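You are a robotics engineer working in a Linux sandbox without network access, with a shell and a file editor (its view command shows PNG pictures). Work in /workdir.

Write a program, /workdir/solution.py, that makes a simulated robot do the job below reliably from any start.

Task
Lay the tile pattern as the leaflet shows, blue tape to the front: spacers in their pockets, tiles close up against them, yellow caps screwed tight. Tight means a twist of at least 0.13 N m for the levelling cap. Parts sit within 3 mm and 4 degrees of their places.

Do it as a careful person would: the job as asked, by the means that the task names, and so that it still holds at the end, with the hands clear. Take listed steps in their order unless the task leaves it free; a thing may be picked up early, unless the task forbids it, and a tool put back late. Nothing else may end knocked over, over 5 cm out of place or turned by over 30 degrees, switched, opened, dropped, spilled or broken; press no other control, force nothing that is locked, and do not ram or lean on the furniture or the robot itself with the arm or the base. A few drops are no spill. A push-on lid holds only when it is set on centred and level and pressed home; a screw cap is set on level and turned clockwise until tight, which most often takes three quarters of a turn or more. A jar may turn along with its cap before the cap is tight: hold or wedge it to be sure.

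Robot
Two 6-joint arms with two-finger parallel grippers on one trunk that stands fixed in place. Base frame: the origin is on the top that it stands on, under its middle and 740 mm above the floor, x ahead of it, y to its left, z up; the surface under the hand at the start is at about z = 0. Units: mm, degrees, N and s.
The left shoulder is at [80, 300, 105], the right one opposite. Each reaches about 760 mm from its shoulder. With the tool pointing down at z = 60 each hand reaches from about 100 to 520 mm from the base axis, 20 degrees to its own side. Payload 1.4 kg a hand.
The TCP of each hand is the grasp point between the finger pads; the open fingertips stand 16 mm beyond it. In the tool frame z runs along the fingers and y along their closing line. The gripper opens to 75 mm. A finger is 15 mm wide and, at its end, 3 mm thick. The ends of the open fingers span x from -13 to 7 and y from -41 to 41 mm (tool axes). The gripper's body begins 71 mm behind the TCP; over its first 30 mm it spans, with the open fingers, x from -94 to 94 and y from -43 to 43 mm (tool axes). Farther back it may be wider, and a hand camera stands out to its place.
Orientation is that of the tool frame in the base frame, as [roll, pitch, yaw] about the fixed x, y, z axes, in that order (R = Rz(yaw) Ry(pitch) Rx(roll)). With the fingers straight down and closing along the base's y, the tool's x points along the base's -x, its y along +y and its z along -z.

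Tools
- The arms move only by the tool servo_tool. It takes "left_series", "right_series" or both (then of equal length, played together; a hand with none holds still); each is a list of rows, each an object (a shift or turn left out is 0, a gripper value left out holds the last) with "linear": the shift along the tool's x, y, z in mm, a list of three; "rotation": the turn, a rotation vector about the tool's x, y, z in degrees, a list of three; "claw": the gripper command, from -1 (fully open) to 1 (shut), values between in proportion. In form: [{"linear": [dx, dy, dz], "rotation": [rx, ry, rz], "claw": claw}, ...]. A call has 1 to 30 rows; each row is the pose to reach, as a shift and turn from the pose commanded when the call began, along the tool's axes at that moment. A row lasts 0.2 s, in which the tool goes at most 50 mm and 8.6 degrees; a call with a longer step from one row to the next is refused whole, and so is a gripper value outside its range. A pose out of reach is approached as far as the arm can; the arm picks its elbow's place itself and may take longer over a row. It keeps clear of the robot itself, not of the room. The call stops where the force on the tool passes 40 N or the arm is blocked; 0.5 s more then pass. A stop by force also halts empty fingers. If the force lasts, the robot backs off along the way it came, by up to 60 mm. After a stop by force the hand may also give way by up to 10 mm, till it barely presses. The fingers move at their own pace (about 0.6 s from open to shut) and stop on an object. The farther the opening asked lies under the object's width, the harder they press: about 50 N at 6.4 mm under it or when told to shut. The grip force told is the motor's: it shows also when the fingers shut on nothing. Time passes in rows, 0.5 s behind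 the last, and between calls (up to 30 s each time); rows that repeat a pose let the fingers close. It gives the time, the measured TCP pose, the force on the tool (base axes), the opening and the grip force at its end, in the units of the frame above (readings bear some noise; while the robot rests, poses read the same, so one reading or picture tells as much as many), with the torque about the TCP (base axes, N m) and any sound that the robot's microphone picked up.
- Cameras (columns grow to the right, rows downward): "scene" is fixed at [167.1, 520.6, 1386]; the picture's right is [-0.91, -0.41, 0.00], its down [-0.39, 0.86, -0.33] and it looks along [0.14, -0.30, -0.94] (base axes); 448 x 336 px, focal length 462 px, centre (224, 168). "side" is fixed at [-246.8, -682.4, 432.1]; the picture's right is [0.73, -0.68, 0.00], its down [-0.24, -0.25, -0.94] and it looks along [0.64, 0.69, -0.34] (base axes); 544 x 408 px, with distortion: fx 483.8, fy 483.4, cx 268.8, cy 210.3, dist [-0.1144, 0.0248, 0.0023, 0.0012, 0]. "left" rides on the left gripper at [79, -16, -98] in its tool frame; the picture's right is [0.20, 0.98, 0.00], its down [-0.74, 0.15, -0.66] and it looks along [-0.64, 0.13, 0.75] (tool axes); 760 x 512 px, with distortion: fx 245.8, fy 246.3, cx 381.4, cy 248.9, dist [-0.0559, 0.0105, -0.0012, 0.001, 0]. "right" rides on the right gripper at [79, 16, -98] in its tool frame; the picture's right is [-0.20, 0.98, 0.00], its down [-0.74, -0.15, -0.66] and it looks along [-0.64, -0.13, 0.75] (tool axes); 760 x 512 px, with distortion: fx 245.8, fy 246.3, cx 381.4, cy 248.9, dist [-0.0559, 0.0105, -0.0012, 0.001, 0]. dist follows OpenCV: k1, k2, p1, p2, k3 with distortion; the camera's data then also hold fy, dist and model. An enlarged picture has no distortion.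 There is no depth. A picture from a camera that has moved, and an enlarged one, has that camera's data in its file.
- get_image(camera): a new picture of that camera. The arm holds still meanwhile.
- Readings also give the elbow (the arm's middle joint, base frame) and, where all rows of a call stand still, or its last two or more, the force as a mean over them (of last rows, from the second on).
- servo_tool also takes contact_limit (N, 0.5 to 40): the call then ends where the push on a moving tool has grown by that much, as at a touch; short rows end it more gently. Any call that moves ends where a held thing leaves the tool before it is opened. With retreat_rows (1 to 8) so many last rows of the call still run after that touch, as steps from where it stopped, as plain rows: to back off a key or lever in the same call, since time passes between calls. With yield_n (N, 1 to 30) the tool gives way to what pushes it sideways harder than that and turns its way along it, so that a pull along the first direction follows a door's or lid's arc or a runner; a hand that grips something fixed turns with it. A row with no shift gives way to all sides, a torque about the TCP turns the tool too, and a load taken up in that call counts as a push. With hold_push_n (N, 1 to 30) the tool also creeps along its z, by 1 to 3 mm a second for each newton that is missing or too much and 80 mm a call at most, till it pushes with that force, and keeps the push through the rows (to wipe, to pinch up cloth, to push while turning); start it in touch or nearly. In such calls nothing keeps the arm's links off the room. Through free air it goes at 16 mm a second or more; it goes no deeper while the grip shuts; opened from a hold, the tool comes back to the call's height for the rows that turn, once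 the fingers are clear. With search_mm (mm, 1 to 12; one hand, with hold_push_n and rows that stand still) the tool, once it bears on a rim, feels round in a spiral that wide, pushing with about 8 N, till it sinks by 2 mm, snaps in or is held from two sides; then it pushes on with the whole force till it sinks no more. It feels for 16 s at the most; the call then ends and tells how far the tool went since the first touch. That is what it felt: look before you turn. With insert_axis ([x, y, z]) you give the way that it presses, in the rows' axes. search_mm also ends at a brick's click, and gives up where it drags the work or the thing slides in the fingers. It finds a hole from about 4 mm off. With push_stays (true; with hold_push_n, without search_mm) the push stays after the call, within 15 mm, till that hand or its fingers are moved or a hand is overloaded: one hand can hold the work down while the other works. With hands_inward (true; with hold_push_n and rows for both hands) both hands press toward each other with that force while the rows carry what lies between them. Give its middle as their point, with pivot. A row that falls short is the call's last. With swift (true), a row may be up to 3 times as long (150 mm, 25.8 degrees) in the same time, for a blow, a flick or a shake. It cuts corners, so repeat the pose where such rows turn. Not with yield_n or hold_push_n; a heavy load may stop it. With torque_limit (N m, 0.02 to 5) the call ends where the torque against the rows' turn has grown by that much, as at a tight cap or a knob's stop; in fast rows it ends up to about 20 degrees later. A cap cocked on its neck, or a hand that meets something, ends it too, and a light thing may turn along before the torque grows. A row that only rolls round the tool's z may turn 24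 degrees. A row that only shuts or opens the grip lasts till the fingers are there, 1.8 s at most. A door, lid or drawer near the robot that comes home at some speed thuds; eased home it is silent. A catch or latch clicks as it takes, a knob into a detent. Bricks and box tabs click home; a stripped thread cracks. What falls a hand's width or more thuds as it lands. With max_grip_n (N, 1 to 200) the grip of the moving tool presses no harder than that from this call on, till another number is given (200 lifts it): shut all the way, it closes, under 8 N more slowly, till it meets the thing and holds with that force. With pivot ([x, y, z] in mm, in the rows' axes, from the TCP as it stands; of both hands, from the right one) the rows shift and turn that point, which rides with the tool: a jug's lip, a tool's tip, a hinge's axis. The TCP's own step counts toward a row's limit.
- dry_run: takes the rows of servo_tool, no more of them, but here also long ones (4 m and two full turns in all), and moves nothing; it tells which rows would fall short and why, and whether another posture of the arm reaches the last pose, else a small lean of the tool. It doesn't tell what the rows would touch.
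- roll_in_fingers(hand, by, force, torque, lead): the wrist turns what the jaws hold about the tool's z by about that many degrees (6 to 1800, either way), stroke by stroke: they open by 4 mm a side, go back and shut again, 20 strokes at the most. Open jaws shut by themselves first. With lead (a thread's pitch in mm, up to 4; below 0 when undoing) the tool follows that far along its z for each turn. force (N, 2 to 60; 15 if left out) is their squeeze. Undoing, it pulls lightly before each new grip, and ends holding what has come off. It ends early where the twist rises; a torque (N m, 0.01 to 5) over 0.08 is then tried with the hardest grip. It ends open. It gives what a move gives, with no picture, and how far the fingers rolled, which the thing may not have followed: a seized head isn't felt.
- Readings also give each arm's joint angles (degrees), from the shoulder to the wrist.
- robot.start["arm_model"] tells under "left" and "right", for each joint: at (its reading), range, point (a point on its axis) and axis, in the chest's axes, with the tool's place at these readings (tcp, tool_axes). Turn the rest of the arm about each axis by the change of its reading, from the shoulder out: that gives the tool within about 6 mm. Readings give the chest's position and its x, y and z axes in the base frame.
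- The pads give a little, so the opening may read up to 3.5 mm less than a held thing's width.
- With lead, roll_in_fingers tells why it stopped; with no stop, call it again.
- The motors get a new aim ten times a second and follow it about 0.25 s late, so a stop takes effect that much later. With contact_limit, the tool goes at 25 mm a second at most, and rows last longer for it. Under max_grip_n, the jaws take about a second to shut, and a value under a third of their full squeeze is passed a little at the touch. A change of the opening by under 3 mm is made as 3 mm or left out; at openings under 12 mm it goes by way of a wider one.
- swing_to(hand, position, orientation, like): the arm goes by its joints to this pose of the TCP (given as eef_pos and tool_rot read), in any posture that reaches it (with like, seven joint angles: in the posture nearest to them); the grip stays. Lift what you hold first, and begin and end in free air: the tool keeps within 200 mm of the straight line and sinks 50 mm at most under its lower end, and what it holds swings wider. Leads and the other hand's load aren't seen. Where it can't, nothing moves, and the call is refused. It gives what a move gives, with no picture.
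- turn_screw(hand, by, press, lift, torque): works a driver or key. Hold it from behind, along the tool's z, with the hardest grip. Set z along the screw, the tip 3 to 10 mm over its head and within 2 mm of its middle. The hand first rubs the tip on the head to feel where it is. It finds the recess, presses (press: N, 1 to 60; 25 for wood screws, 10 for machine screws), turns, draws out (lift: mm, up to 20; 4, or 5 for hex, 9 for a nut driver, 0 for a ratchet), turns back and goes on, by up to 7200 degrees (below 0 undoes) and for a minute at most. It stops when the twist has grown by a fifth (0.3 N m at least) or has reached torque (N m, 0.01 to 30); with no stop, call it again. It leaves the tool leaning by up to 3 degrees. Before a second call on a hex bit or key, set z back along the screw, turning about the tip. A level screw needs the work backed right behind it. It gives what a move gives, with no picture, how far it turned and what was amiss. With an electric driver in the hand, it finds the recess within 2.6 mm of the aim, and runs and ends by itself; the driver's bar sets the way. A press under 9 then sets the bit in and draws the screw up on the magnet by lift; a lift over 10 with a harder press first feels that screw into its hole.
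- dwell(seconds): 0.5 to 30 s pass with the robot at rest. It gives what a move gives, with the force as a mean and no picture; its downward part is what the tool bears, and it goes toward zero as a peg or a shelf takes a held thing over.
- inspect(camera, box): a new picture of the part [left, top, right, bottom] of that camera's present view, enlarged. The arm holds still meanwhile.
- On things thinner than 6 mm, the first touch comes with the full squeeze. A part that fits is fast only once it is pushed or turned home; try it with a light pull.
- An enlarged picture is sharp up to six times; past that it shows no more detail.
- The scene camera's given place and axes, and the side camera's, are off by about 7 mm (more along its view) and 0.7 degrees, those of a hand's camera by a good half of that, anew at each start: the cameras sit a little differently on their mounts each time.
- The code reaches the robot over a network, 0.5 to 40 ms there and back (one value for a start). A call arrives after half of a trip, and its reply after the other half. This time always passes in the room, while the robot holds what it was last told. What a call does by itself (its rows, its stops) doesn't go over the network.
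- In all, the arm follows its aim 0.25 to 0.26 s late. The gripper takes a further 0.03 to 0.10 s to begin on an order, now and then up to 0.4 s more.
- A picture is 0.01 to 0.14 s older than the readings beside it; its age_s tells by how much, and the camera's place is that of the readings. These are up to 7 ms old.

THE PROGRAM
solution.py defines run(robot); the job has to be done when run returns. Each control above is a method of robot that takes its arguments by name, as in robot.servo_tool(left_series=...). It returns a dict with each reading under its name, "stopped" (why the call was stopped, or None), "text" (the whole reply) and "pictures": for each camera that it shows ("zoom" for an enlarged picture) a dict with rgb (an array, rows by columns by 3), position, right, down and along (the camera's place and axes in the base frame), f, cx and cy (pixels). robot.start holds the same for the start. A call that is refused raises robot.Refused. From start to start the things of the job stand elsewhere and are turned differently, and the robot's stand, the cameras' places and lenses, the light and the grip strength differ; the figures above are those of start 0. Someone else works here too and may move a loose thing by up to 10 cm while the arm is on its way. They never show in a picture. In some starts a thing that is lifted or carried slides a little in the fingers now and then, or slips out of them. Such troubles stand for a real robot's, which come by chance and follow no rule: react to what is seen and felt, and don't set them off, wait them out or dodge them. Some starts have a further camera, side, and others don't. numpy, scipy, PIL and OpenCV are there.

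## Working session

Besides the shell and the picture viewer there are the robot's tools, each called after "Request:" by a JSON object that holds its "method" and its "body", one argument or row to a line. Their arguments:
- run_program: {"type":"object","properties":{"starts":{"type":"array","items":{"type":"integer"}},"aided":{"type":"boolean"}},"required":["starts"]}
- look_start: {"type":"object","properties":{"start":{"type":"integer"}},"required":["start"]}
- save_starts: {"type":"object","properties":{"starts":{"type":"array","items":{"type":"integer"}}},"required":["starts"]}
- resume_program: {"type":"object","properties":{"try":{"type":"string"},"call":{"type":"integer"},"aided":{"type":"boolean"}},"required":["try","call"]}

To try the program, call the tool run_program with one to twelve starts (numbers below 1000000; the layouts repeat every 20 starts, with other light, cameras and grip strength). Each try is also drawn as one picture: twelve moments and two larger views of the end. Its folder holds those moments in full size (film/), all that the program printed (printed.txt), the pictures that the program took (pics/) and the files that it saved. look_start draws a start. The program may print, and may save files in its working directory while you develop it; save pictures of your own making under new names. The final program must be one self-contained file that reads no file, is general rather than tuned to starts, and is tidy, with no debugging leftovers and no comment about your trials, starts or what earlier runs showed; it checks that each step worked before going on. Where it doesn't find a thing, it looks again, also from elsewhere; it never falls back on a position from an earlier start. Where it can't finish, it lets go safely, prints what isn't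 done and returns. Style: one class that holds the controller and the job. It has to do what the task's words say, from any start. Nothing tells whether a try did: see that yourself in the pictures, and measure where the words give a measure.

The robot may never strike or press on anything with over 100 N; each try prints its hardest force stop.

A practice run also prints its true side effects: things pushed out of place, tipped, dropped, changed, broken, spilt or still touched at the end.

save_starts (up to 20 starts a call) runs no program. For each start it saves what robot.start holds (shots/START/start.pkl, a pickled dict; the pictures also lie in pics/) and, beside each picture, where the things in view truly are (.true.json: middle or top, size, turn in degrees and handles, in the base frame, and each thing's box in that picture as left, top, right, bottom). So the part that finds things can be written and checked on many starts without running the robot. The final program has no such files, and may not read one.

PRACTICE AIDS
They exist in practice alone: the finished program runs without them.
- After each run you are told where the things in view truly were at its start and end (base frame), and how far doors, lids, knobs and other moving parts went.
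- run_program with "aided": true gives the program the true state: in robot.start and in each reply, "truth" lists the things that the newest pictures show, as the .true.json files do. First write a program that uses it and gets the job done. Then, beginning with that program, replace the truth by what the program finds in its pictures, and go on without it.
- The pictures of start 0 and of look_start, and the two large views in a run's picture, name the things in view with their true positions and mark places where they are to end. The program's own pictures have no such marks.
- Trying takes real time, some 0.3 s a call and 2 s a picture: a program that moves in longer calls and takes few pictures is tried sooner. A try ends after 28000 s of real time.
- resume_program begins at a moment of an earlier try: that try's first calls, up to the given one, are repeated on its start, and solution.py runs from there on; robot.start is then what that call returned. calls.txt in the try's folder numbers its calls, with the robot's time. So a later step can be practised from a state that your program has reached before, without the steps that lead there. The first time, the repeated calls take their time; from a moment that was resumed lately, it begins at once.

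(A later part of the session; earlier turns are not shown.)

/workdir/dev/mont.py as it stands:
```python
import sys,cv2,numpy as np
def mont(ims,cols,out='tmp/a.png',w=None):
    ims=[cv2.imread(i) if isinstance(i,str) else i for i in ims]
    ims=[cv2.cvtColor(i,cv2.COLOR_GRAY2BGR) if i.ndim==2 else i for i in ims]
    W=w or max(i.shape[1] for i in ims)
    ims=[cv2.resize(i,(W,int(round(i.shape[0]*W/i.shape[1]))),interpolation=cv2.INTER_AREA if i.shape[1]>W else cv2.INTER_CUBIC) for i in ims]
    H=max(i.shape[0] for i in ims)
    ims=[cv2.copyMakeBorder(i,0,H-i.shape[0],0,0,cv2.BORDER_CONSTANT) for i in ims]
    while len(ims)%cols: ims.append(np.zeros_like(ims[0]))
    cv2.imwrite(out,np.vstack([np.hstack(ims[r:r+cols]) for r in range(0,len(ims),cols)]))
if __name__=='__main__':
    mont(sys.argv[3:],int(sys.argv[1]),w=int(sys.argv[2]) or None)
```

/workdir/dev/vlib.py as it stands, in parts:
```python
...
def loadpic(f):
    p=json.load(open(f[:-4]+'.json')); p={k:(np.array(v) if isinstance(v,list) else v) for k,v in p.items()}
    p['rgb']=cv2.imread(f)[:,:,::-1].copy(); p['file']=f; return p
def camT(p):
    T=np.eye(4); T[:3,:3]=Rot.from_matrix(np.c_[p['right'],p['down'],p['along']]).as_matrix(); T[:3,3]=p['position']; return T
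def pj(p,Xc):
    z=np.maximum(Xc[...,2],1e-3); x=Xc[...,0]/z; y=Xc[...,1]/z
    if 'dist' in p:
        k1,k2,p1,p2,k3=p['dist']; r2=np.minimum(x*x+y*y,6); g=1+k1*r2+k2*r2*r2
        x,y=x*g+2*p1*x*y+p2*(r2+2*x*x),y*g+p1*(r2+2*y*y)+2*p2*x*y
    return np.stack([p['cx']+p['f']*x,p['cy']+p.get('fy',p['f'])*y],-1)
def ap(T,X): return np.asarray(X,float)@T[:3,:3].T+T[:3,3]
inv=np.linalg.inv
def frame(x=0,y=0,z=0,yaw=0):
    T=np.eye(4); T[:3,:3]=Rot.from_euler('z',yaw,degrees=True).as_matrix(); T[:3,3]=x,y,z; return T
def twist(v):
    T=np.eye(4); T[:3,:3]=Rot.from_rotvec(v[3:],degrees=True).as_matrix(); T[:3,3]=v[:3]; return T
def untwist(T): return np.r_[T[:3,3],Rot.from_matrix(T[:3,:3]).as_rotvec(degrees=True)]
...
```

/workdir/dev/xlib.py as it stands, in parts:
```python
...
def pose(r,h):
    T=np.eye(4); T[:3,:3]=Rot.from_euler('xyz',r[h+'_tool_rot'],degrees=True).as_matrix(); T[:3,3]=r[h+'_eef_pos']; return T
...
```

View /workdir/tmp/a.png

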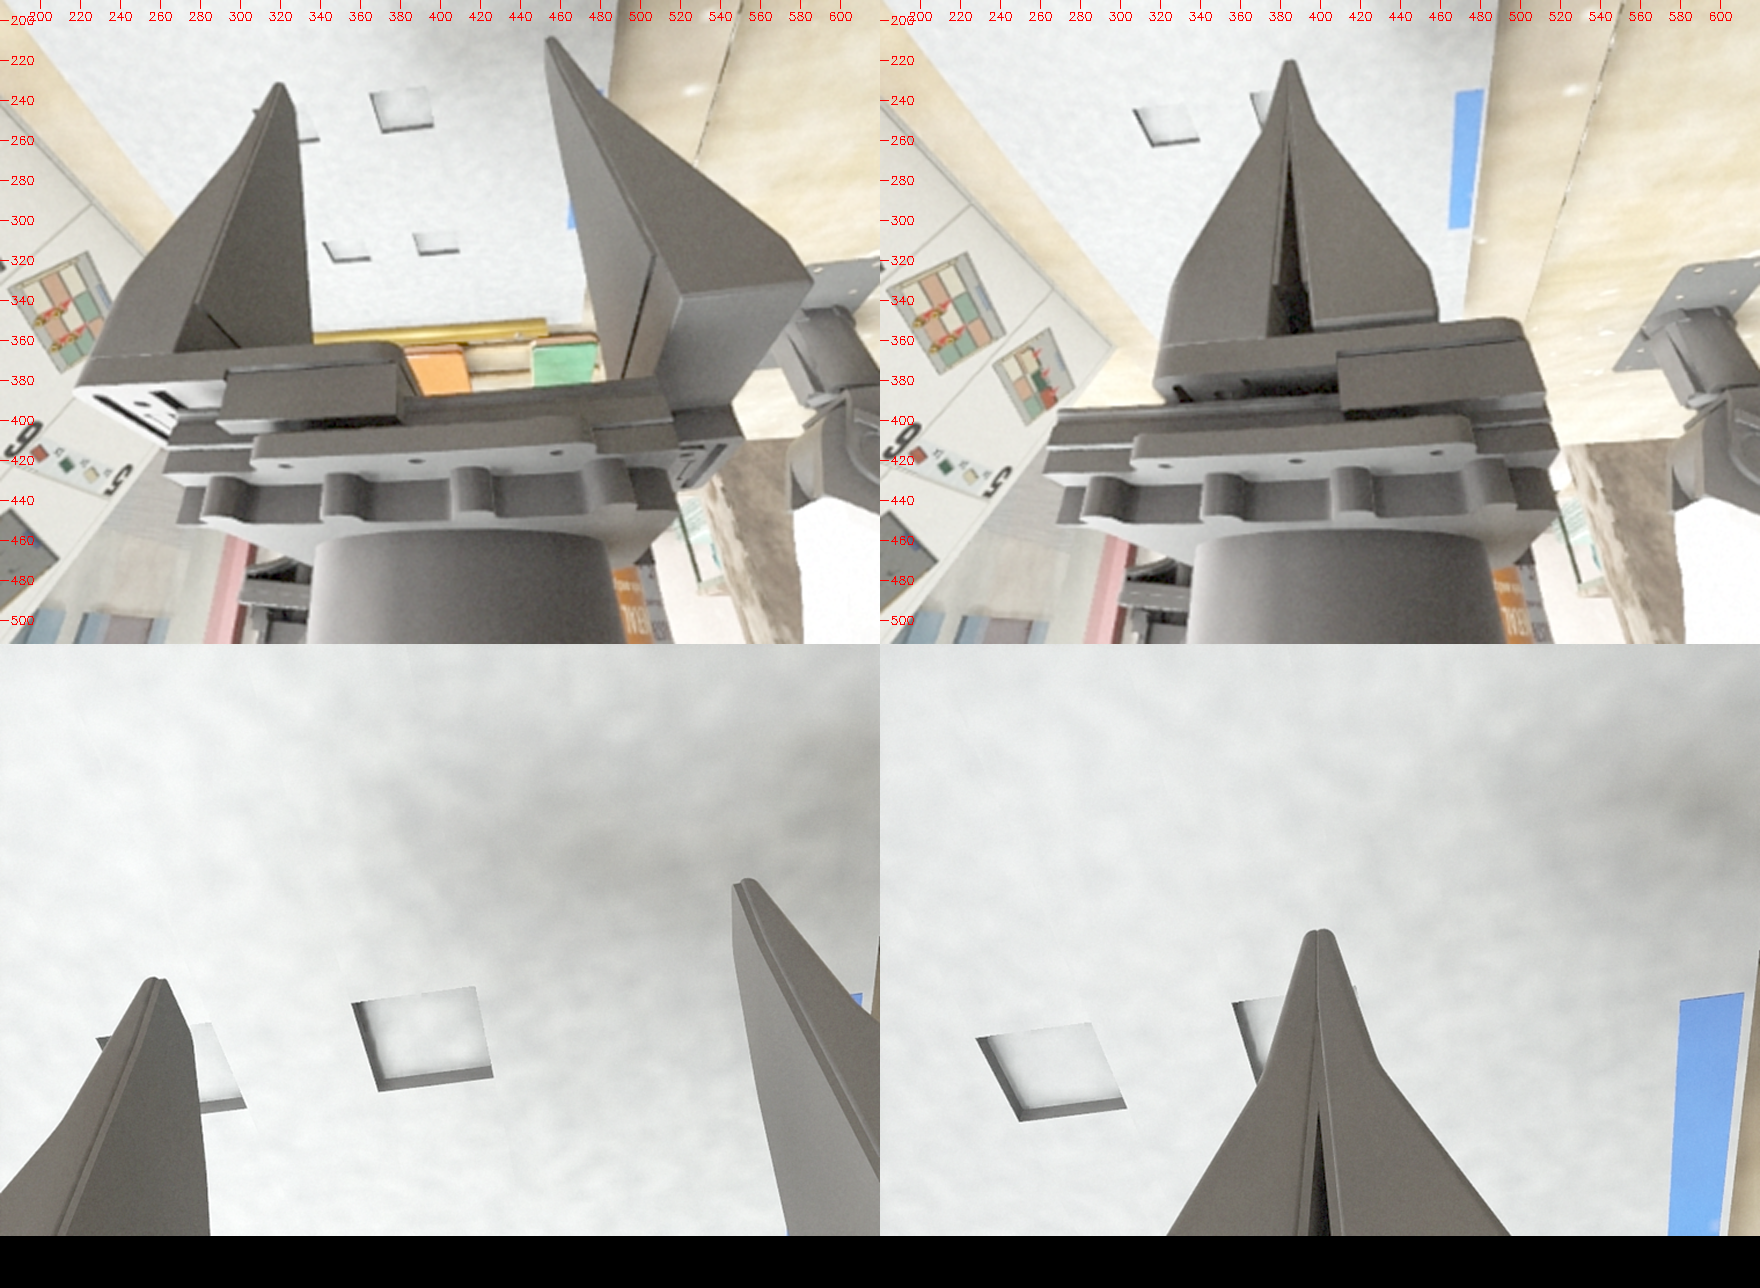

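```bash
cd /workdir; cat > dev/t.py <<'EOF'
from vlib import *
def rays(p,uv):
    uv=np.asarray(uv,float)
    if 'dist' in p:
        xy=cv2.undistortPointsIter(uv.reshape(-1,1,2),np.array([[p['f'],0,p['cx']],[0,p['fy'],p['cy']],[0,0,1]]),p['dist'],None,None,(3,50,1e-9)).reshape(-1,2)
    else: xy=(uv-[p['cx'],p['cy']])/[p['f'],p.get('fy',p['f'])]
    return np.c_[xy,np.ones(len(xy))]
res={}
for s in (0,2,5,6,7,14):
    st=pickle.load(open(f'shots/{s}/start.pkl','rb'))
    fs=sorted(glob.glob(f'runs/006_start{s}/pics/*.png'))
    for h,k in(('right',38),('left',79)):
        TC=inv(pose(st,h))@camT(st['pictures'][h])
        out=[]
        for i in (k,k+6):
            p=loadpic(fs[i]); assert 'zoom' in fs[i]
            # resample into epipolar coordinates
            ph=np.radians(np.arange(-70,-25,.05)); m=np.arange(-.7,.7,.001)
            PH,M=np.meshgrid(ph,m,indexing='ij'); D=np.stack([np.sin(PH),M,np.cos(PH)],-1)@TC[:3,:3]
            uv=pj(p,D).astype(np.float32)-.5
            g=cv2.remap(p['rgb'].max(2),uv[...,0],uv[...,1],cv2.INTER_LINEAR,borderValue=255)
            out.append(g)
        res[s,h]=(TC,out)
        print(s,h,TC[:3,3],Rot.from_matrix(TC[:3,:3]).as_rotvec(degrees=True),p['f'],p.get('fy'))
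pickle.dump((res,ph,m),open('tmp/fing.pkl','wb'))
mont(res[0,'right'][1]+res[0,'left'][1]+res[5,'right'][1],2,w=700)
EOF
python3 dev/t.py
```

```text
0 right [ 79.11  15.48 -97.55] [-29.51 -36.23  96.85] 918.9 None
0 left [ 77.77 -15.91 -98.9 ] [-34.44 -27.95  74.75] 918.9 None
2 right [ 78.68  17.03 -97.43] [-29.55 -36.19  96.75] 918.9 None
2 left [ 79.14 -17.49 -98.61] [-34.39 -27.85  74.63] 918.9 None
5 right [ 78.9   15.55 -97.64] [-29.62 -36.21  96.85] 918.9 None
5 left [ 78.56 -15.35 -98.64] [-34.44 -27.92  74.81] 918.9 None
6 right [ 79.26  16.75 -97.77] [-29.57 -36.25  96.9 ] 918.9 None
6 left [ 78.21 -16.91 -98.56] [-34.41 -28.03  74.71] 918.9 None
7 right [ 78.39  17.27 -98.  ] [-29.49 -36.28  96.73] 918.9 None
7 left [ 79.08 -16.82 -98.58] [-34.41 -28.03  74.59] 918.9 None
14 right [ 78.95  16.51 -97.45] [-29.52 -36.13  96.7 ] 918.9 None
14 left [ 78.09 -17.11 -98.83] [-34.3  -27.95  74.63] 918.9 None
```

View /workdir/tmp/a.png

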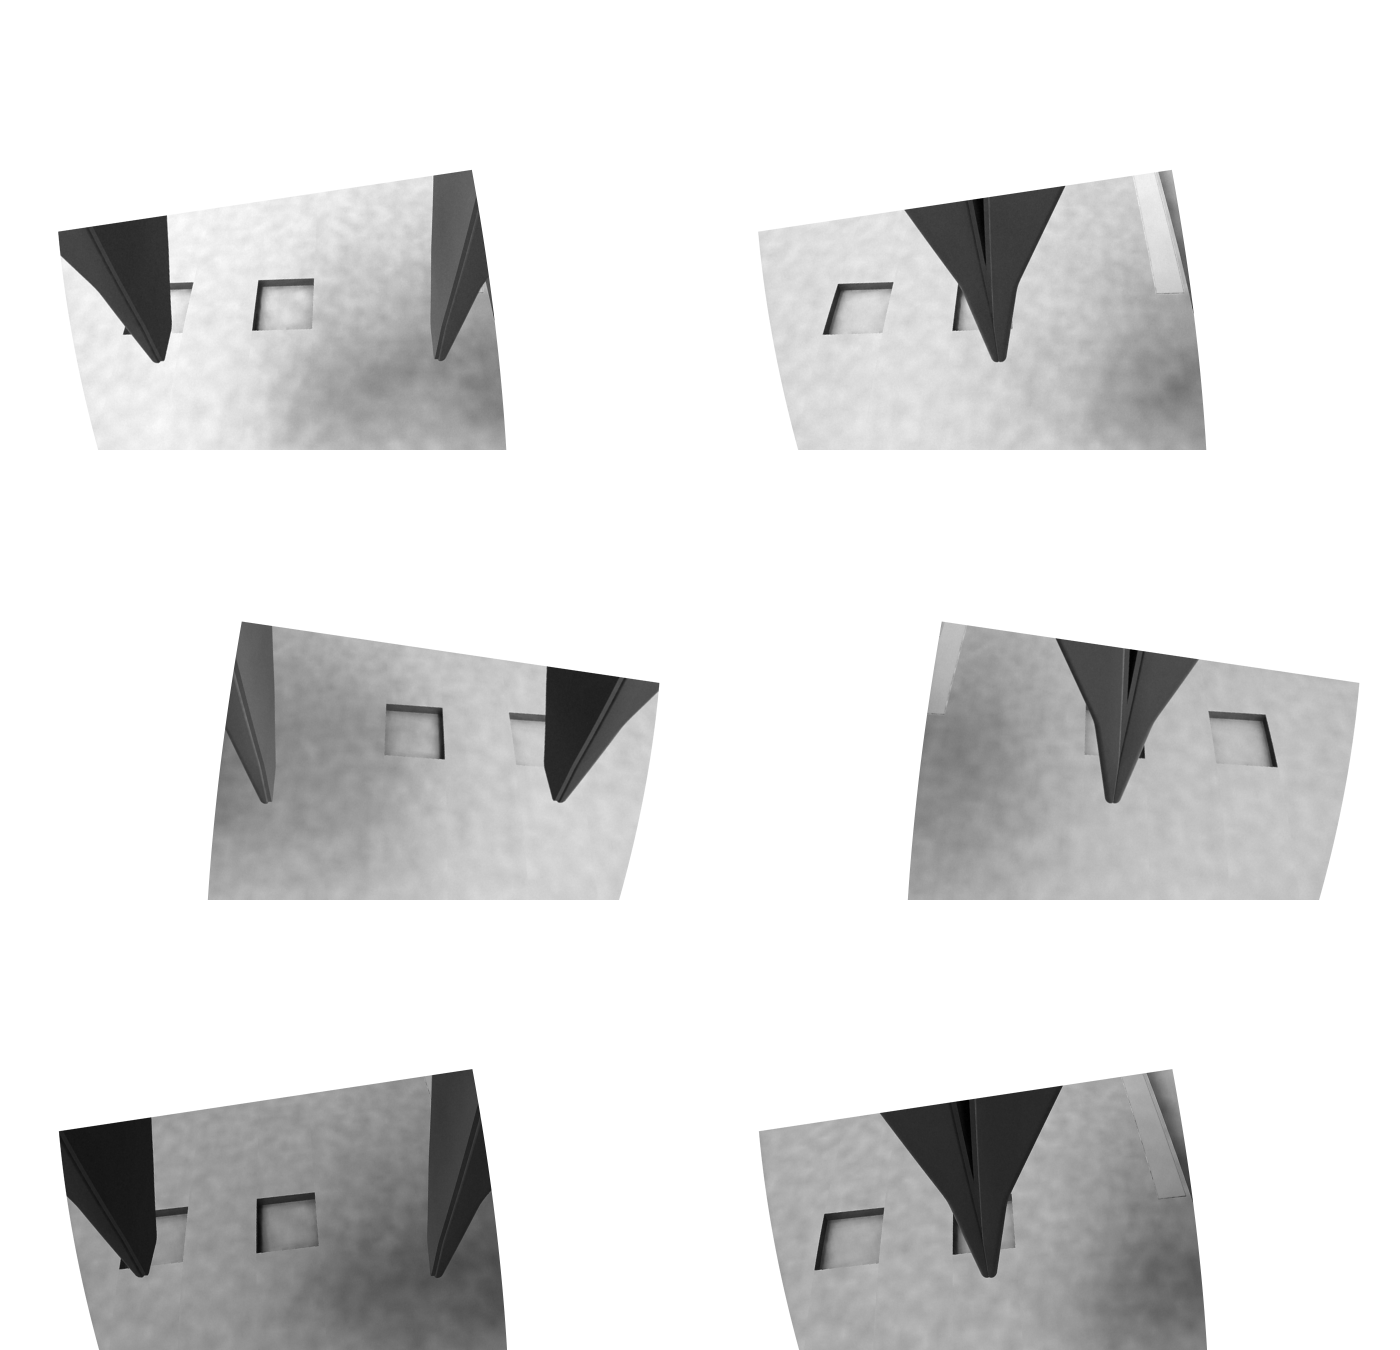

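```bash
cd /workdir; cat > dev/t.py <<'EOF'
from vlib import *
L=pickle.load(open('runs/004_start0/log.pkl','rb'))
for e in L:
    if e['kind']=='pic': print(untwist(inv(pose(e['r'],'right'))@camT(e['p'])),e['p']['f'],e['box'] and np.round(e['box'],1),e['p']['cx'],e['p']['cy'])
for s in range(6):
    st=pickle.load(open(f'shots/{s}/start.pkl','rb')); p=st['pictures']['right']; print(p['f'],p['fy'],p['cx'],p['cy'],p['dist'])
res,ph,m=pickle.load(open('tmp/fing.pkl','rb'))
from scipy.ndimage import gaussian_filter1d as gf
for (s,h),(TC,(go,gc)) in res.items():
    def tip(g,m0,m1):
        sel=(m>m0)&(m<m1); G=g[:,sel].astype(float); rows=np.where((ph>np.radians(-38))&(ph<np.radians(-30)))[0]
        bg=np.median(G[rows[-1]]); fg=G[rows[0]].min(); th=(bg+fg)/2
        dark=(G<th); r=max(i for i in rows if dark[i].sum()>4); 
        mm=m[sel][dark[r-6]]; return ph[r],mm.mean()
    c=-TC[1,3]/138
    pc,mc=tip(gc,c-.1,c+.1); p0,m0=tip(go,c-.33,c-.22); p1,m1=tip(go,c+.22,c+.33)
    rho=75/(m1-m0)*(1+0.)
    rho=(74.9+1.6)/(m1-m0)
    pm=(p0+p1)/2
    print(s,h,'rho %.1f'%rho,'tip',TC[:3,3]+rho*np.array([np.sin(pm),(m0+m1)/2,np.cos(pm)]),'closed',TC[:3,3]+rho*np.array([np.sin(pc),mc,np.cos(pc)]),'dphi %.2f'%np.degrees(p1-p0))
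EOF
python3 dev/t.py
```

```text
[ 79.1   15.49 -97.39 -29.6  -36.24  96.91] 245.8 None 381.4 248.9
[ 79.1   15.49 -97.39 -29.61 -36.25  96.91] 1312.6 [312.9 139.9 452.9 234.3] 372.2 588.7
[ 79.03  16.76 -97.8  -29.52 -36.29  96.81] 245.8 None 381.4 248.9
[ 79.03  16.76 -97.8  -29.52 -36.29  96.81] 1233.6 [323.9  31.6 463.9 126. ] 315.5 1133.4
[ 79.2   15.48 -97.48 -29.54 -36.19  96.88] 245.8 None 381.4 248.9
[ 79.1   15.48 -97.38 -29.53 -36.19  96.87] 1317.5 [313.4 153.9 453.4 248.3] 369.3 513.7
[ 79.34  16.81 -97.53 -29.56 -36.34  96.88] 245.8 None 381.4 248.9
[ 79.34  16.81 -97.53 -29.56 -36.34  96.88] 1259.3 [292.5  68.  432.5 162.4] 481.7 955.7
[ 79.17  16.7  -97.36 -29.55 -36.29  96.85] 245.8 None 381.4 248.9
[ 79.17  16.7  -97.36 -29.55 -36.3   96.85] 1317.5 [311.8 151.4 451.8 245.7] 378.2 527.7
[ 79.29  16.81 -97.37 -29.53 -36.27  96.85] 245.8 None 381.4 248.9
[ 79.29  16.81 -97.37 -29.53 -36.27  96.85] 1293.1 [286.  113.8 426.  208.1] 518.3 725.5
[ 79.13  15.66 -97.7  -29.52 -36.23  96.87] 245.8 None 381.4 248.9
[ 79.13  15.66 -97.7  -29.51 -36.24  96.86] 1318.2 [312.6 150.2 452.6 244.5] 373.8 534.4
245.8 246.3 381.4 248.9 [-0.06  0.01 -0.    0.    0.  ]
245.8 246.3 381.4 248.9 [-0.06  0.01 -0.    0.    0.  ]
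245.8 246.3 381.4 248.9 [-0.06  0.01 -0.    0.    0.  ]
245.8 246.3 381.4 248.9 [-0.06  0.01 -0.    0.    0.  ]
245.8 246.3 381.4 248.9 [-0.06  0.01 -0.    0.    0.  ]
245.8 246.3 381.4 248.9 [-0.06  0.01 -0.    0.    0.  ]
0 right rho 135.5 tip [ 3.62  1.62 15.  ] closed [ 3.62  1.52 15.  ] dphi -0.20
0 left rho 130.2 tip [3.55 0.33 8.09] closed [3.55 0.36 8.09] dphi -0.10
2 right rho 127.9 tip [11.31 -0.75 11.32] closed [11.36 -0.94 11.35] dphi 0.25
2 left rho 131.5 tip [ 7.18 -3.6  11.45] closed [ 7.13 -3.55 11.42] dphi 0.15
5 right rho 129.8 tip [ 9.61 -0.32 12.08] closed [ 9.56 -0.42 12.05] dphi 0.05
5 left rho 129.7 tip [ 5.45 -0.57  8.44] closed [ 5.49 -0.51  8.47] dphi -0.15
6 right rho 134.9 tip [ 5.04  1.57 14.9 ] closed [ 5.09  1.43 14.93] dphi -0.05
6 left rho 136.2 tip [ 8.92  4.71 18.72] closed [ 8.87  4.75 18.69] dphi -0.05
7 right rho 138.6 tip [ 3.37  0.5  18.52] closed [ 3.32  0.5  18.49] dphi 0.05
7 left rho 121.8 tip [13.45 -1.16  4.04] closed [13.45 -0.8   4.04] dphi -0.20
14 right rho 133.3 tip [ 5.69  4.98 13.88] closed [ 5.69  4.98 13.88] dphi 0.30
14 left rho 128.8 tip [7.57 1.18 8.94] closed [7.57 1.24 8.94] dphi -0.20
```

```bash
cd /workdir; cat > dev/t.py <<'EOF'
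from vlib import *
res,ph,m=pickle.load(open('tmp/fing.pkl','rb'))
from scipy.ndimage import gaussian_filter1d as gf
def edges(row,m0,m1):
    sel=np.where((m>m0)&(m<m1))[0]; r=row[sel].astype(float); k=np.argmin(gf(r,2)); fg=np.median(r[max(k-2,0):k+3])
    out=[]
    for d in(-1,1):
        i=k
        while 6<i<len(r)-7 and r[i]<fg*1.9+8: i+=d
        if not 6<i<len(r)-7 or r[i+3*d]==255: out.append(np.nan); continue
        lo,hi=r[i-4*d],r[i+4*d]; seg=r[i-4:i+5]; g=np.abs(np.diff(seg)); 
        out.append(m[sel[0]]+.001*(i-4+.5+(g**2*np.arange(8)).sum()/(g**2).sum()))
    return out
for key in [(0,'right'),(0,'left'),(6,'right'),(6,'left'),(14,'right')]:
    TC,(go,gc)=res[key]; c=-TC[1,3]/138
    G=gc[:,(m>c-.1)&(m<c+.1)].astype(float); rows=np.where((ph>np.radians(-38))&(ph<np.radians(-30)))[0]
    th=(np.median(G[rows[-1]])+G[rows[0]].min())/2; r0=max(i for i in rows if (G[i]<th).sum()>4)
    print(key)
    for dr in (6,12,20,40,60,80,100,120,140,160,180,220,260):
        r=r0-dr; a=edges(gc[r],c-.2,c+.2); l=edges(go[r],c-.5,c-.17); rr=edges(go[r],c+.17,c+.5)
        rl=37.45/(a[0]-l[0]); rg=37.45/(rr[1]-a[1])
        f=lambda rho,mm:TC[:3,3]+rho*np.array([np.sin(ph[r]),mm,np.cos(ph[r])])
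        ri=74.9/(rr[0]-l[1])
        print(' ',dr,'outer-',f(rl,a[0]),'outer+',f(rg,a[1]),'inner',f(ri,(rr[0]+l[1])/2))
EOF
python3 dev/t.py 2>/dev/null
```

```text
(0, 'right')
  6 outer- [ 4.54 -0.09 12.37] outer+ [ 3.69  3.51 13.63] inner [ 1.18  1.47 17.33]
  12 outer- [ 4.56 -0.3  11.11] outer+ [ 3.55  3.83 12.6 ] inner [ 0.37  1.52 17.22]
  20 outer- [ 4.56 -0.61  9.51] outer+ [ 3.53  4.11 10.99] inner [-1.09  1.32 17.62]
  40 outer- [ 4.58 -1.32  5.6 ] outer+ [3.6  4.76 6.94] inner [-4.15  1.31 17.68]
  60 outer- [ 7.19 -1.4  -1.59] outer+ [3.6 5.4 3.2] inner [-7.26  1.3  17.69]
  80 outer- [ 4.54 -2.67 -1.59] outer+ [ 3.56  6.05 -0.33] inner [-9.77  1.24 16.82]
  100 outer- [ 4.56 -3.27 -5.  ] outer+ [ 3.62  6.62 -3.83] inner [-11.49   1.22  14.93]
  120 outer- [ 4.54 -3.9  -8.22] outer+ [ 3.63  7.17 -7.12] inner [-13.24   1.21  13.08]
  140 outer- [ 2.02 -6.46 -8.4 ] outer+ [  3.66   7.7  -10.3 ] inner [-14.87   1.2   11.13]
  160 outer- [  4.9   -5.31 -14.7 ] outer+ [  3.69   8.53 -13.35] inner [-16.6    1.17   9.3 ]
  180 outer- [  4.93  -6.5  -17.59] outer+ [nan nan nan] inner [-18.28   1.16   7.44]
  220 outer- [nan nan nan] outer+ [nan nan nan] inner [-21.54   1.11   3.63]
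  260 outer- [nan nan nan] outer+ [nan nan nan] inner [-24.32   1.16  -0.6 ]
(0, 'left')
  6 outer- [ 4.04 -1.68  6.2 ] outer+ [3.92 2.11 6.36] inner [ 1.28  0.65 10.13]
  12 outer- [ 3.78 -1.96  5.39] outer+ [3.92 2.29 5.2 ] inner [ 0.12  0.77 10.56]
  20 outer- [ 3.8  -2.23  3.85] outer+ [3.99 2.53 3.59] inner [-1.05  0.77 10.58]
  40 outer- [ 3.79 -2.88  0.16] outer+ [ 3.94  3.2  -0.04] inner [-4.    0.76 10.6 ]
  60 outer- [ 3.85 -3.51 -3.44] outer+ [ 3.85  3.84 -3.44] inner [-7.01  0.75 10.59]
  80 outer- [nan nan nan] outer+ [-7.62  7.58  7.48] inner [-9.67  0.75 10.04]
  100 outer- [ 19.18   0.73 -28.46] outer+ [-11.12  10.32   7.97] inner [-11.34   0.7    8.24]
  120 outer- [  3.86  -5.25 -13.13] outer+ [  3.64  -0.07 -12.87] inner [-13.01   0.73   6.44]
  140 outer- [nan nan nan] outer+ [-10.35  10.17  -0.17] inner [-14.61   0.71   4.6 ]
  160 outer- [nan nan nan] outer+ [-11.85  11.46  -1.96] inner [nan nan nan]
  180 outer- [nan nan nan] outer+ [-14.41  13.52  -2.61] inner [-34.11   9.83  17.97]
  220 outer- [nan nan nan] outer+ [-20.56  18.35  -3.12] inner [-24.45   2.48   0.68]
  260 outer- [nan nan nan] outer+ [-11.01   4.01 -18.27] inner [-23.86   0.57  -6.59]
(6, 'right')
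  6 outer- [ 5.82 -0.13 12.55] outer+ [ 5.4   3.53 13.19] inner [ 2.67  1.33 17.29]
  12 outer- [ 5.8  -0.36 11.35] outer+ [ 5.21  3.83 12.22] inner [ 1.83  1.4  17.24]
  20 outer- [ 5.72 -0.68  9.83] outer+ [ 5.24  4.11 10.53] inner [ 1.31  1.88 16.28]
  40 outer- [ 5.79 -1.36  5.8 ] outer+ [5.14 4.8  6.72] inner [-2.1   1.54 16.93]
  60 outer- [ 5.78 -2.05  2.07] outer+ [5.14 5.45 2.95] inner [-5.62  1.26 17.56]
  80 outer- [ 5.69 -2.74 -1.37] outer+ [ 5.2   6.06 -0.73] inner [-4.33  3.57 11.75]
  100 outer- [ 5.73 -3.32 -4.83] outer+ [ 5.24  6.66 -4.22] inner [-9.92  1.23 14.95]
  120 outer- [ 5.65 -3.95 -8.  ] outer+ [ 5.21  7.22 -7.46] inner [-11.66   1.2   13.11]
  140 outer- [  5.7   -4.51 -11.19] outer+ [  5.2    7.77 -10.6 ] inner [-13.3    1.22  11.17]
  160 outer- [  6.02  -5.3  -14.55] outer+ [  5.33   8.61 -13.77] inner [-7.58  5.36  0.9 ]
  180 outer- [  6.01  -6.51 -17.42] outer+ [nan nan nan] inner [-8.37  5.78 -1.63]
  220 outer- [nan nan nan] outer+ [nan nan nan] inner [-20.     1.13   3.77]
  260 outer- [nan nan nan] outer+ [nan nan nan] inner [-22.79   1.24  -0.42]
(6, 'left')
  6 outer- [ 9.21  2.56 16.73] outer+ [ 9.41  6.36 16.4 ] inner [ 6.48  5.16 21.31]
  12 outer- [ 9.05  2.26 15.65] outer+ [ 9.44  6.58 15.  ] inner [ 5.59  5.12 21.35]
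  20 outer- [ 9.06  1.94 13.85] outer+ [ 9.45  6.88 13.21] inner [ 4.34  5.2  21.52]
  40 outer- [9.05 1.18 9.59] outer+ [ 0.82 10.72 22.47] inner [ 1.42  5.21 21.51]
  60 outer- [9.09 0.47 5.48] outer+ [-0.81 12.08 20.38] inner [-1.56  5.19 21.51]
  80 outer- [17.    2.16 -9.83] outer+ [-2.03 13.32 17.75] inner [-4.16  5.2  20.85]
  100 outer- [nan nan nan] outer+ [-3.1  14.48 15.02] inner [-5.97  5.16 19.02]
  120 outer- [ 17.99   1.34 -17.46] outer+ [-4.03 15.5  12.18] inner [-7.72  5.16 17.15]
  140 outer- [nan nan nan] outer+ [-5.84 17.25 10.58] inner [-9.47  5.18 15.3 ]
  160 outer- [nan nan nan] outer+ [-8.78 20.   10.42] inner [-11.1    5.14  13.32]
  180 outer- [nan nan nan] outer+ [-12.05  23.01  10.55] inner [  6.82  -7.72 -12.26]
  220 outer- [nan nan nan] outer+ [  9.45   4.91 -21.11] inner [nan nan nan]
  260 outer- [nan nan nan] outer+ [  9.48   5.2  -26.38] inner [nan nan nan]
(14, 'right')
  6 outer- [ 5.83  3.23 12.4 ] outer+ [ 7.1   7.14 10.5 ] inner [ 4.84  4.57 13.89]
  12 outer- [ 5.86  3.02 11.13] outer+ [6.86 7.44 9.63] inner [ 2.74  4.9  15.76]
  20 outer- [5.8  2.71 9.6 ] outer+ [6.9  7.72 7.98] inner [ 1.54  4.91 15.82]
  40 outer- [5.76 2.   5.74] outer+ [6.98 8.39 4.02] inner [-1.33  4.98 15.74]
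  60 outer- [5.8  1.39 1.95] outer+ [6.92 9.02 0.43] inner [-4.41  4.98 15.83]
  80 outer- [ 5.74  0.71 -1.51] outer+ [ 6.88  9.62 -3.01] inner [-7.01  5.08 15.2 ]
  100 outer- [ 5.72  0.11 -4.88] outer+ [ 6.91 10.19 -6.39] inner [-8.77  5.14 13.43]
  120 outer- [ 5.66 -0.49 -8.06] outer+ [ 15.65   6.9  -20.24] inner [-4.14  8.57  3.89]
  140 outer- [  5.63  -1.06 -11.14] outer+ [nan nan nan] inner [-12.17   5.13   9.81]
  160 outer- [  5.73  -1.8  -14.24] outer+ [nan nan nan] inner [-13.8    5.15   7.95]
  180 outer- [  5.61  -3.   -16.99] outer+ [nan nan nan] inner [-15.45   5.18   6.12]
  220 outer- [ 20.96   7.14 -38.12] outer+ [nan nan nan] inner [-18.72   5.21   2.46]
  260 outer- [nan nan nan] outer+ [nan nan nan] inner [-21.51   5.3   -1.61]
```

```bash
cd /workdir; cat > dev/v1.py <<'EOF'
from vlib import *
from scipy.spatial import ConvexHull
from scipy.ndimage import gaussian_filter1d
from types import SimpleNamespace as NS
import itertools
def solid(points,grow=-.15):
    eq=np.unique(np.round(ConvexHull(points).equations,4),axis=0); eq[:,3]-=grow; return eq
def moved(planes,T): return planes@inv(T)
def hidden(eye,pts,solids):
    out=np.zeros(len(pts),bool)
    for S in solids:
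        a=S[:,:3]@eye+S[:,3]; b=pts@S[:,:3].T+S[:,3]
        with np.errstate(divide='ignore',invalid='ignore'): t=a/(a-b)
        t0=np.where((a>0)&(b<=0),t,0).max(1); t1=np.where((a<=0)&(b>0),t,1).min(1)
        out|=(t0<t1)&~((a>0)&(b>0)).any(1)
    return out
def rect(a,b,z,u=0,v=0): return np.array([[u-a,v-b,z],[u+a,v-b,z],[u+a,v+b,z],[u-a,v+b,z]],float)
def loop(P,sign=0,tag=0): return [np.r_[a,b,sign,tag] for a,b in zip(P,np.roll(P,-1,0))]
def posts(P,Q,tag=0): return [np.r_[a,b,0,tag] for a,b in zip(P,Q)]
def board_shape(g):
    pu,pv,ph,pd,r0,r1,rv,rh,tu,t0,t1=g
    E=loop(rect(168,115,0),1,0)+loop(rect(168,115,-12),0,1)+loop(rect(tu,(t1-t0)/2,0.2,0,-(t0+t1)/2),-1,2)
    S=[solid(np.r_[rect(168,115,-pd-.1),rect(168,115,-12)])]
    for s in(-1,1):
        top,bot=rect((r1-r0)/2,rv,rh,s*(r0+r1)/2),rect((r1-r0)/2,rv,0,s*(r0+r1)/2)
        E+=loop(top,0,3)+loop(bot,0,3)+posts(top,bot,3); S.append(solid(np.r_[top,bot]))
        for t in(-1,1): E+=loop(rect(ph,ph,0,s*pu,t*pv),-1,4)+loop(rect(ph,ph,-pd,s*pu,t*pv),0,5)
    for a,b in((-168,-pu-ph),(-pu+ph,pu-ph),(pu+ph,168)): S.append(solid(np.r_[rect((b-a)/2,115,0,(a+b)/2),rect((b-a)/2,115,-12,(a+b)/2)]))
    for a,b in((-115,-pv-ph),(-pv+ph,pv-ph),(pv+ph,115)): S.append(solid(np.r_[rect(168,(b-a)/2,0,0,(a+b)/2),rect(168,(b-a)/2,-12,0,(a+b)/2)]))
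    return NS(edges=np.array(E),solids=S)
G0=np.array([51.5,26.5,13,4,154,166,95,10,50,101,113.])
def gripper_solids(w):
    S=[]
    for s in(-1,1):
        lev=[(16,-6,1.3),(-16,-33,7),(-52,-62,27),(-75,-70,27)]
        for (z0,x0,t0),(z1,x1,t1) in zip(lev,lev[1:]):
            S.append(solid(np.array([[x,s*(w/2+y),z] for z,xx,t in((z0,x0,t0),(z1,x1,t1)) for x in(7,xx) for y in(0,t)]),1))
    S.append(solid(np.r_[rect(45,70,-55,-37),rect(45,70,-200,-37)],1))
    return S
def view(p,TC=None,w=75):
    v=NS(p=p,img=cv2.GaussianBlur(p['rgb'].astype(np.float32),(0,0),.6),cam=camT(p),maps={},solids=[])
    if TC is not None: v.solids=[moved(S,inv(TC)) for S in gripper_solids(w)]
    return v
def samples(v,shape,CO,spacing=4,solids=(),most=40):
    E=shape.edges; A,B=E[:,:3],E[:,3:6]
    n=np.clip(np.linalg.norm(pj(v.p,ap(CO,A))-pj(v.p,ap(CO,B)),axis=1)/spacing,1,most).astype(int)
    k=np.repeat(np.arange(len(E)),n); t=(np.arange(n.sum())-np.repeat(np.cumsum(n)-n,n)+.5)/n[k]
    P=A[k]+t[:,None]*(B-A)[k]; X=ap(CO,P); uv=pj(v.p,X); H,W=v.img.shape[:2]
    ok=(X[:,2]>20)&(uv>3).all(1)&(uv[:,0]<W-3)&(uv[:,1]<H-3)&(np.hypot(X[:,0],X[:,1])<2.3*X[:,2])
    k,t,P,X=k[ok],t[ok],P[ok],X[ok]
    ok=~hidden(inv(CO)[:3,3],P,shape.solids)&~hidden(np.zeros(3),X,list(v.solids)+list(solids))
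    D=(B-A)[k]; D/=np.linalg.norm(D,axis=1)[:,None]
    return P[ok],D[ok],k[ok],t[ok]
def normals(v,CO,P,D):
    uv=pj(v.p,ap(CO,P)); t=pj(v.p,ap(CO,P+.1*D))-uv; t/=np.linalg.norm(t,axis=1)[:,None]+1e-12
    return uv,t,np.c_[t[:,1],-t[:,0]]
def edge_map(v,blur):
    if 0 not in v.maps:
        I=cv2.GaussianBlur(v.img,(0,0),.8); gx=cv2.Sobel(I,-1,1,0)/8; gy=cv2.Sobel(I,-1,0,1)/8
        xx,yy,xy=(gx*gx).sum(2),(gy*gy).sum(2),(gx*gy).sum(2)
        v.maps[0]=np.dstack([xx-yy,2*xy])/(xx+yy+40)[...,None]
    if blur not in v.maps: v.maps[blur]=cv2.GaussianBlur(v.maps[0],(0,0),blur)
    return v.maps[blur]
def scores(v,P,D,poses,blur):
    M=edge_map(v,blur); out=[]
    for i in range(0,len(poses),2000):
        T=poses[i:i+2000].astype(np.float32); X=P.astype(np.float32)@T[:,:3,:3].transpose(0,2,1)+T[:,None,:3,3]
        uv=pj(v.p,X).astype(np.float32); t=pj(v.p,X+D.astype(np.float32)@T[:,:3,:3].transpose(0,2,1))-uv
        m=cv2.remap(M,uv[...,0]-.5,uv[...,1]-.5,cv2.INTER_LINEAR)
        out.append((((t[...,1]**2-t[...,0]**2)*m[...,0]-2*t[...,0]*t[...,1]*m[...,1])/((t*t).sum(-1)+1e-9)).mean(1))
    return np.concatenate(out)
def twists(V):
    T=np.tile(np.eye(4),(len(V),1,1)); T[:,:3,:3]=Rot.from_rotvec(V[:,3:],degrees=True).as_matrix(); T[:,:3,3]=V[:,:3]; return T
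def profiles(v,uv,t,n,reach,sign):
    step=np.maximum(reach/16,.4); s=np.arange(-20,21)
    xy=(uv[:,None,None]+(step[:,None]*s)[:,:,None,None]*n[:,None,None]+np.array([-1.3,0,1.3])[:,None]*t[:,None,None]-.5).astype(np.float32)
    pr=cv2.remap(v.img,xy.reshape(len(uv),-1,2),None,cv2.INTER_LINEAR,borderMode=cv2.BORDER_REPLICATE).reshape(len(uv),41,3,3).mean(2)
    g=gaussian_filter1d(pr,1.2,axis=1,order=1,mode='nearest')/np.minimum(step,1)[:,None,None]
    r=np.linalg.norm(g,axis=2)*(sign[:,None]*g.sum(2)>=0)
    a,b,c=r[:,:-2],r[:,1:-1],r[:,2:]; peak=(b>a)&(b>=c)
    at=(s[1:-1]+np.where(peak,.5*(a-c)/np.minimum(a-2*b+c,-1e-6),0))*step[:,None]
    return at,np.where(peak,b*b/(b*b+36),0)
def fit(v,shape,CO,sigma,reaches,x0=None,solids=(),spacing=4):
    x=np.zeros(6) if x0 is None else x0.copy(); W0=np.diag(1/np.array(sigma,float)**2)
    for reach in reaches:
        T=CO@twist(x); P,D,k,tt=samples(v,shape,T,spacing,solids)
        if len(P)<8: return None
        uv,t,n=normals(v,T,P,D); scale=v.p['f']/ap(T,P)[:,2]
        J=np.stack([((pj(v.p,ap(CO@twist(x+.01*e),P))-uv)*n).sum(1)/.01 for e in np.eye(6)],1)
        R=np.maximum(reach*scale,2.); at,q=profiles(v,uv,t,n,R,shape.edges[k,6]); dx=np.zeros(6); rows=np.arange(len(P))
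        for shrink in(.6,.45,.33,.25):
            sg=np.maximum(R*shrink,.6); pred=J@dx
            w=q*np.exp(-.5*((at-pred[:,None])/sg[:,None])**2); j=w.argmax(1); d=at[rows,j]; w=w[rows,j]
            ww=w/(sg*2)**2; H=J.T@(J*ww[:,None])+W0
            dx=np.linalg.solve(H,J.T@(ww*d)-W0@x)
        x=x+dx
    return NS(T=CO@twist(x),x=x,q=w.mean(),n=len(P),cov=inv(H),P=P,k=k,t=tt,w=w,uv=uv+n*d[:,None],nrm=n,res=d-J@dx)
def draw(v,shape,T,solids=(),s=1,r=None):
    im=cv2.resize(v.p['rgb'][:,:,::-1],None,fx=s,fy=s,interpolation=cv2.INTER_CUBIC); P,D,k,t=samples(v,shape,T,4/s,solids,200)
    for u in pj(v.p,ap(T,P))*s: im[int(u[1]),int(u[0])]=(255,0,255)
    return im
def find_board(v,shape,CO,span=36,yaw=10,tilt=4):
    P,D,k,t=samples(v,shape,CO,10); keep=np.isin(shape.edges[k,7],(0,2,3,4)); P,D=P[keep],D[keep]
    OC=inv(CO); piv=frame(*OC[:3,3]); base=CO@piv
    g=np.arange(-span,span+1,6.)
    V=np.array(list(itertools.product(g,g,[0],[-tilt,0,tilt],[-tilt,0,tilt],np.arange(-yaw,yaw+1,2.5))))
    poses=base@twists(V)@inv(piv); sc=scores(v,P,D,poses,4)
    best=None; tried=[]
    for i in np.argsort(-sc)[:300]:
        if any(np.abs(ap(poses[i],P)-ap(T,P)).max()<18 for T in tried): continue
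        tried.append(poses[i])
        r=fit(v,shape,poses[i],[20,20,10,4,4,5],[10,6,3,1.5],spacing=6)
        if r and (best is None or r.q*r.n**.5>best.q*best.n**.5): best=r
        if len(tried)==5: break
    return best
EOF
cat > dev/t.py <<'EOF'
from v1 import *
import time
st=pickle.load(open('shots/2/start.pkl','rb'))
fs=sorted(glob.glob('runs/006_start2/pics/*.png'))
B=frame(370,40,24,-90); ims=[]; sh=board_shape(G0)
for i in (4,6,8,10,47,49):
    h='right' if i<45 else 'left'; TC=inv(pose(st,h))@camT(st['pictures'][h])
    p=loadpic(fs[i]); v=view(p,TC); t=time.time()
    r=find_board(v,sh,inv(v.cam)@B); print(r.q,r.n,time.time()-t)
    ims.append(draw(v,sh,r.T,s=2)[:760,300:1200])
mont(ims,2)
EOF
python3 dev/t.py
```

```text
0.6629906544691063 443 0.4704921245574951
0.5297817569740935 385 0.42483043670654297
0.7259320635546505 307 0.27224016189575195
0.30452048709547597 395 0.30406951904296875
0.6756418609165717 251 0.22799968719482422
0.6666960396750871 328 0.3213787078857422
```

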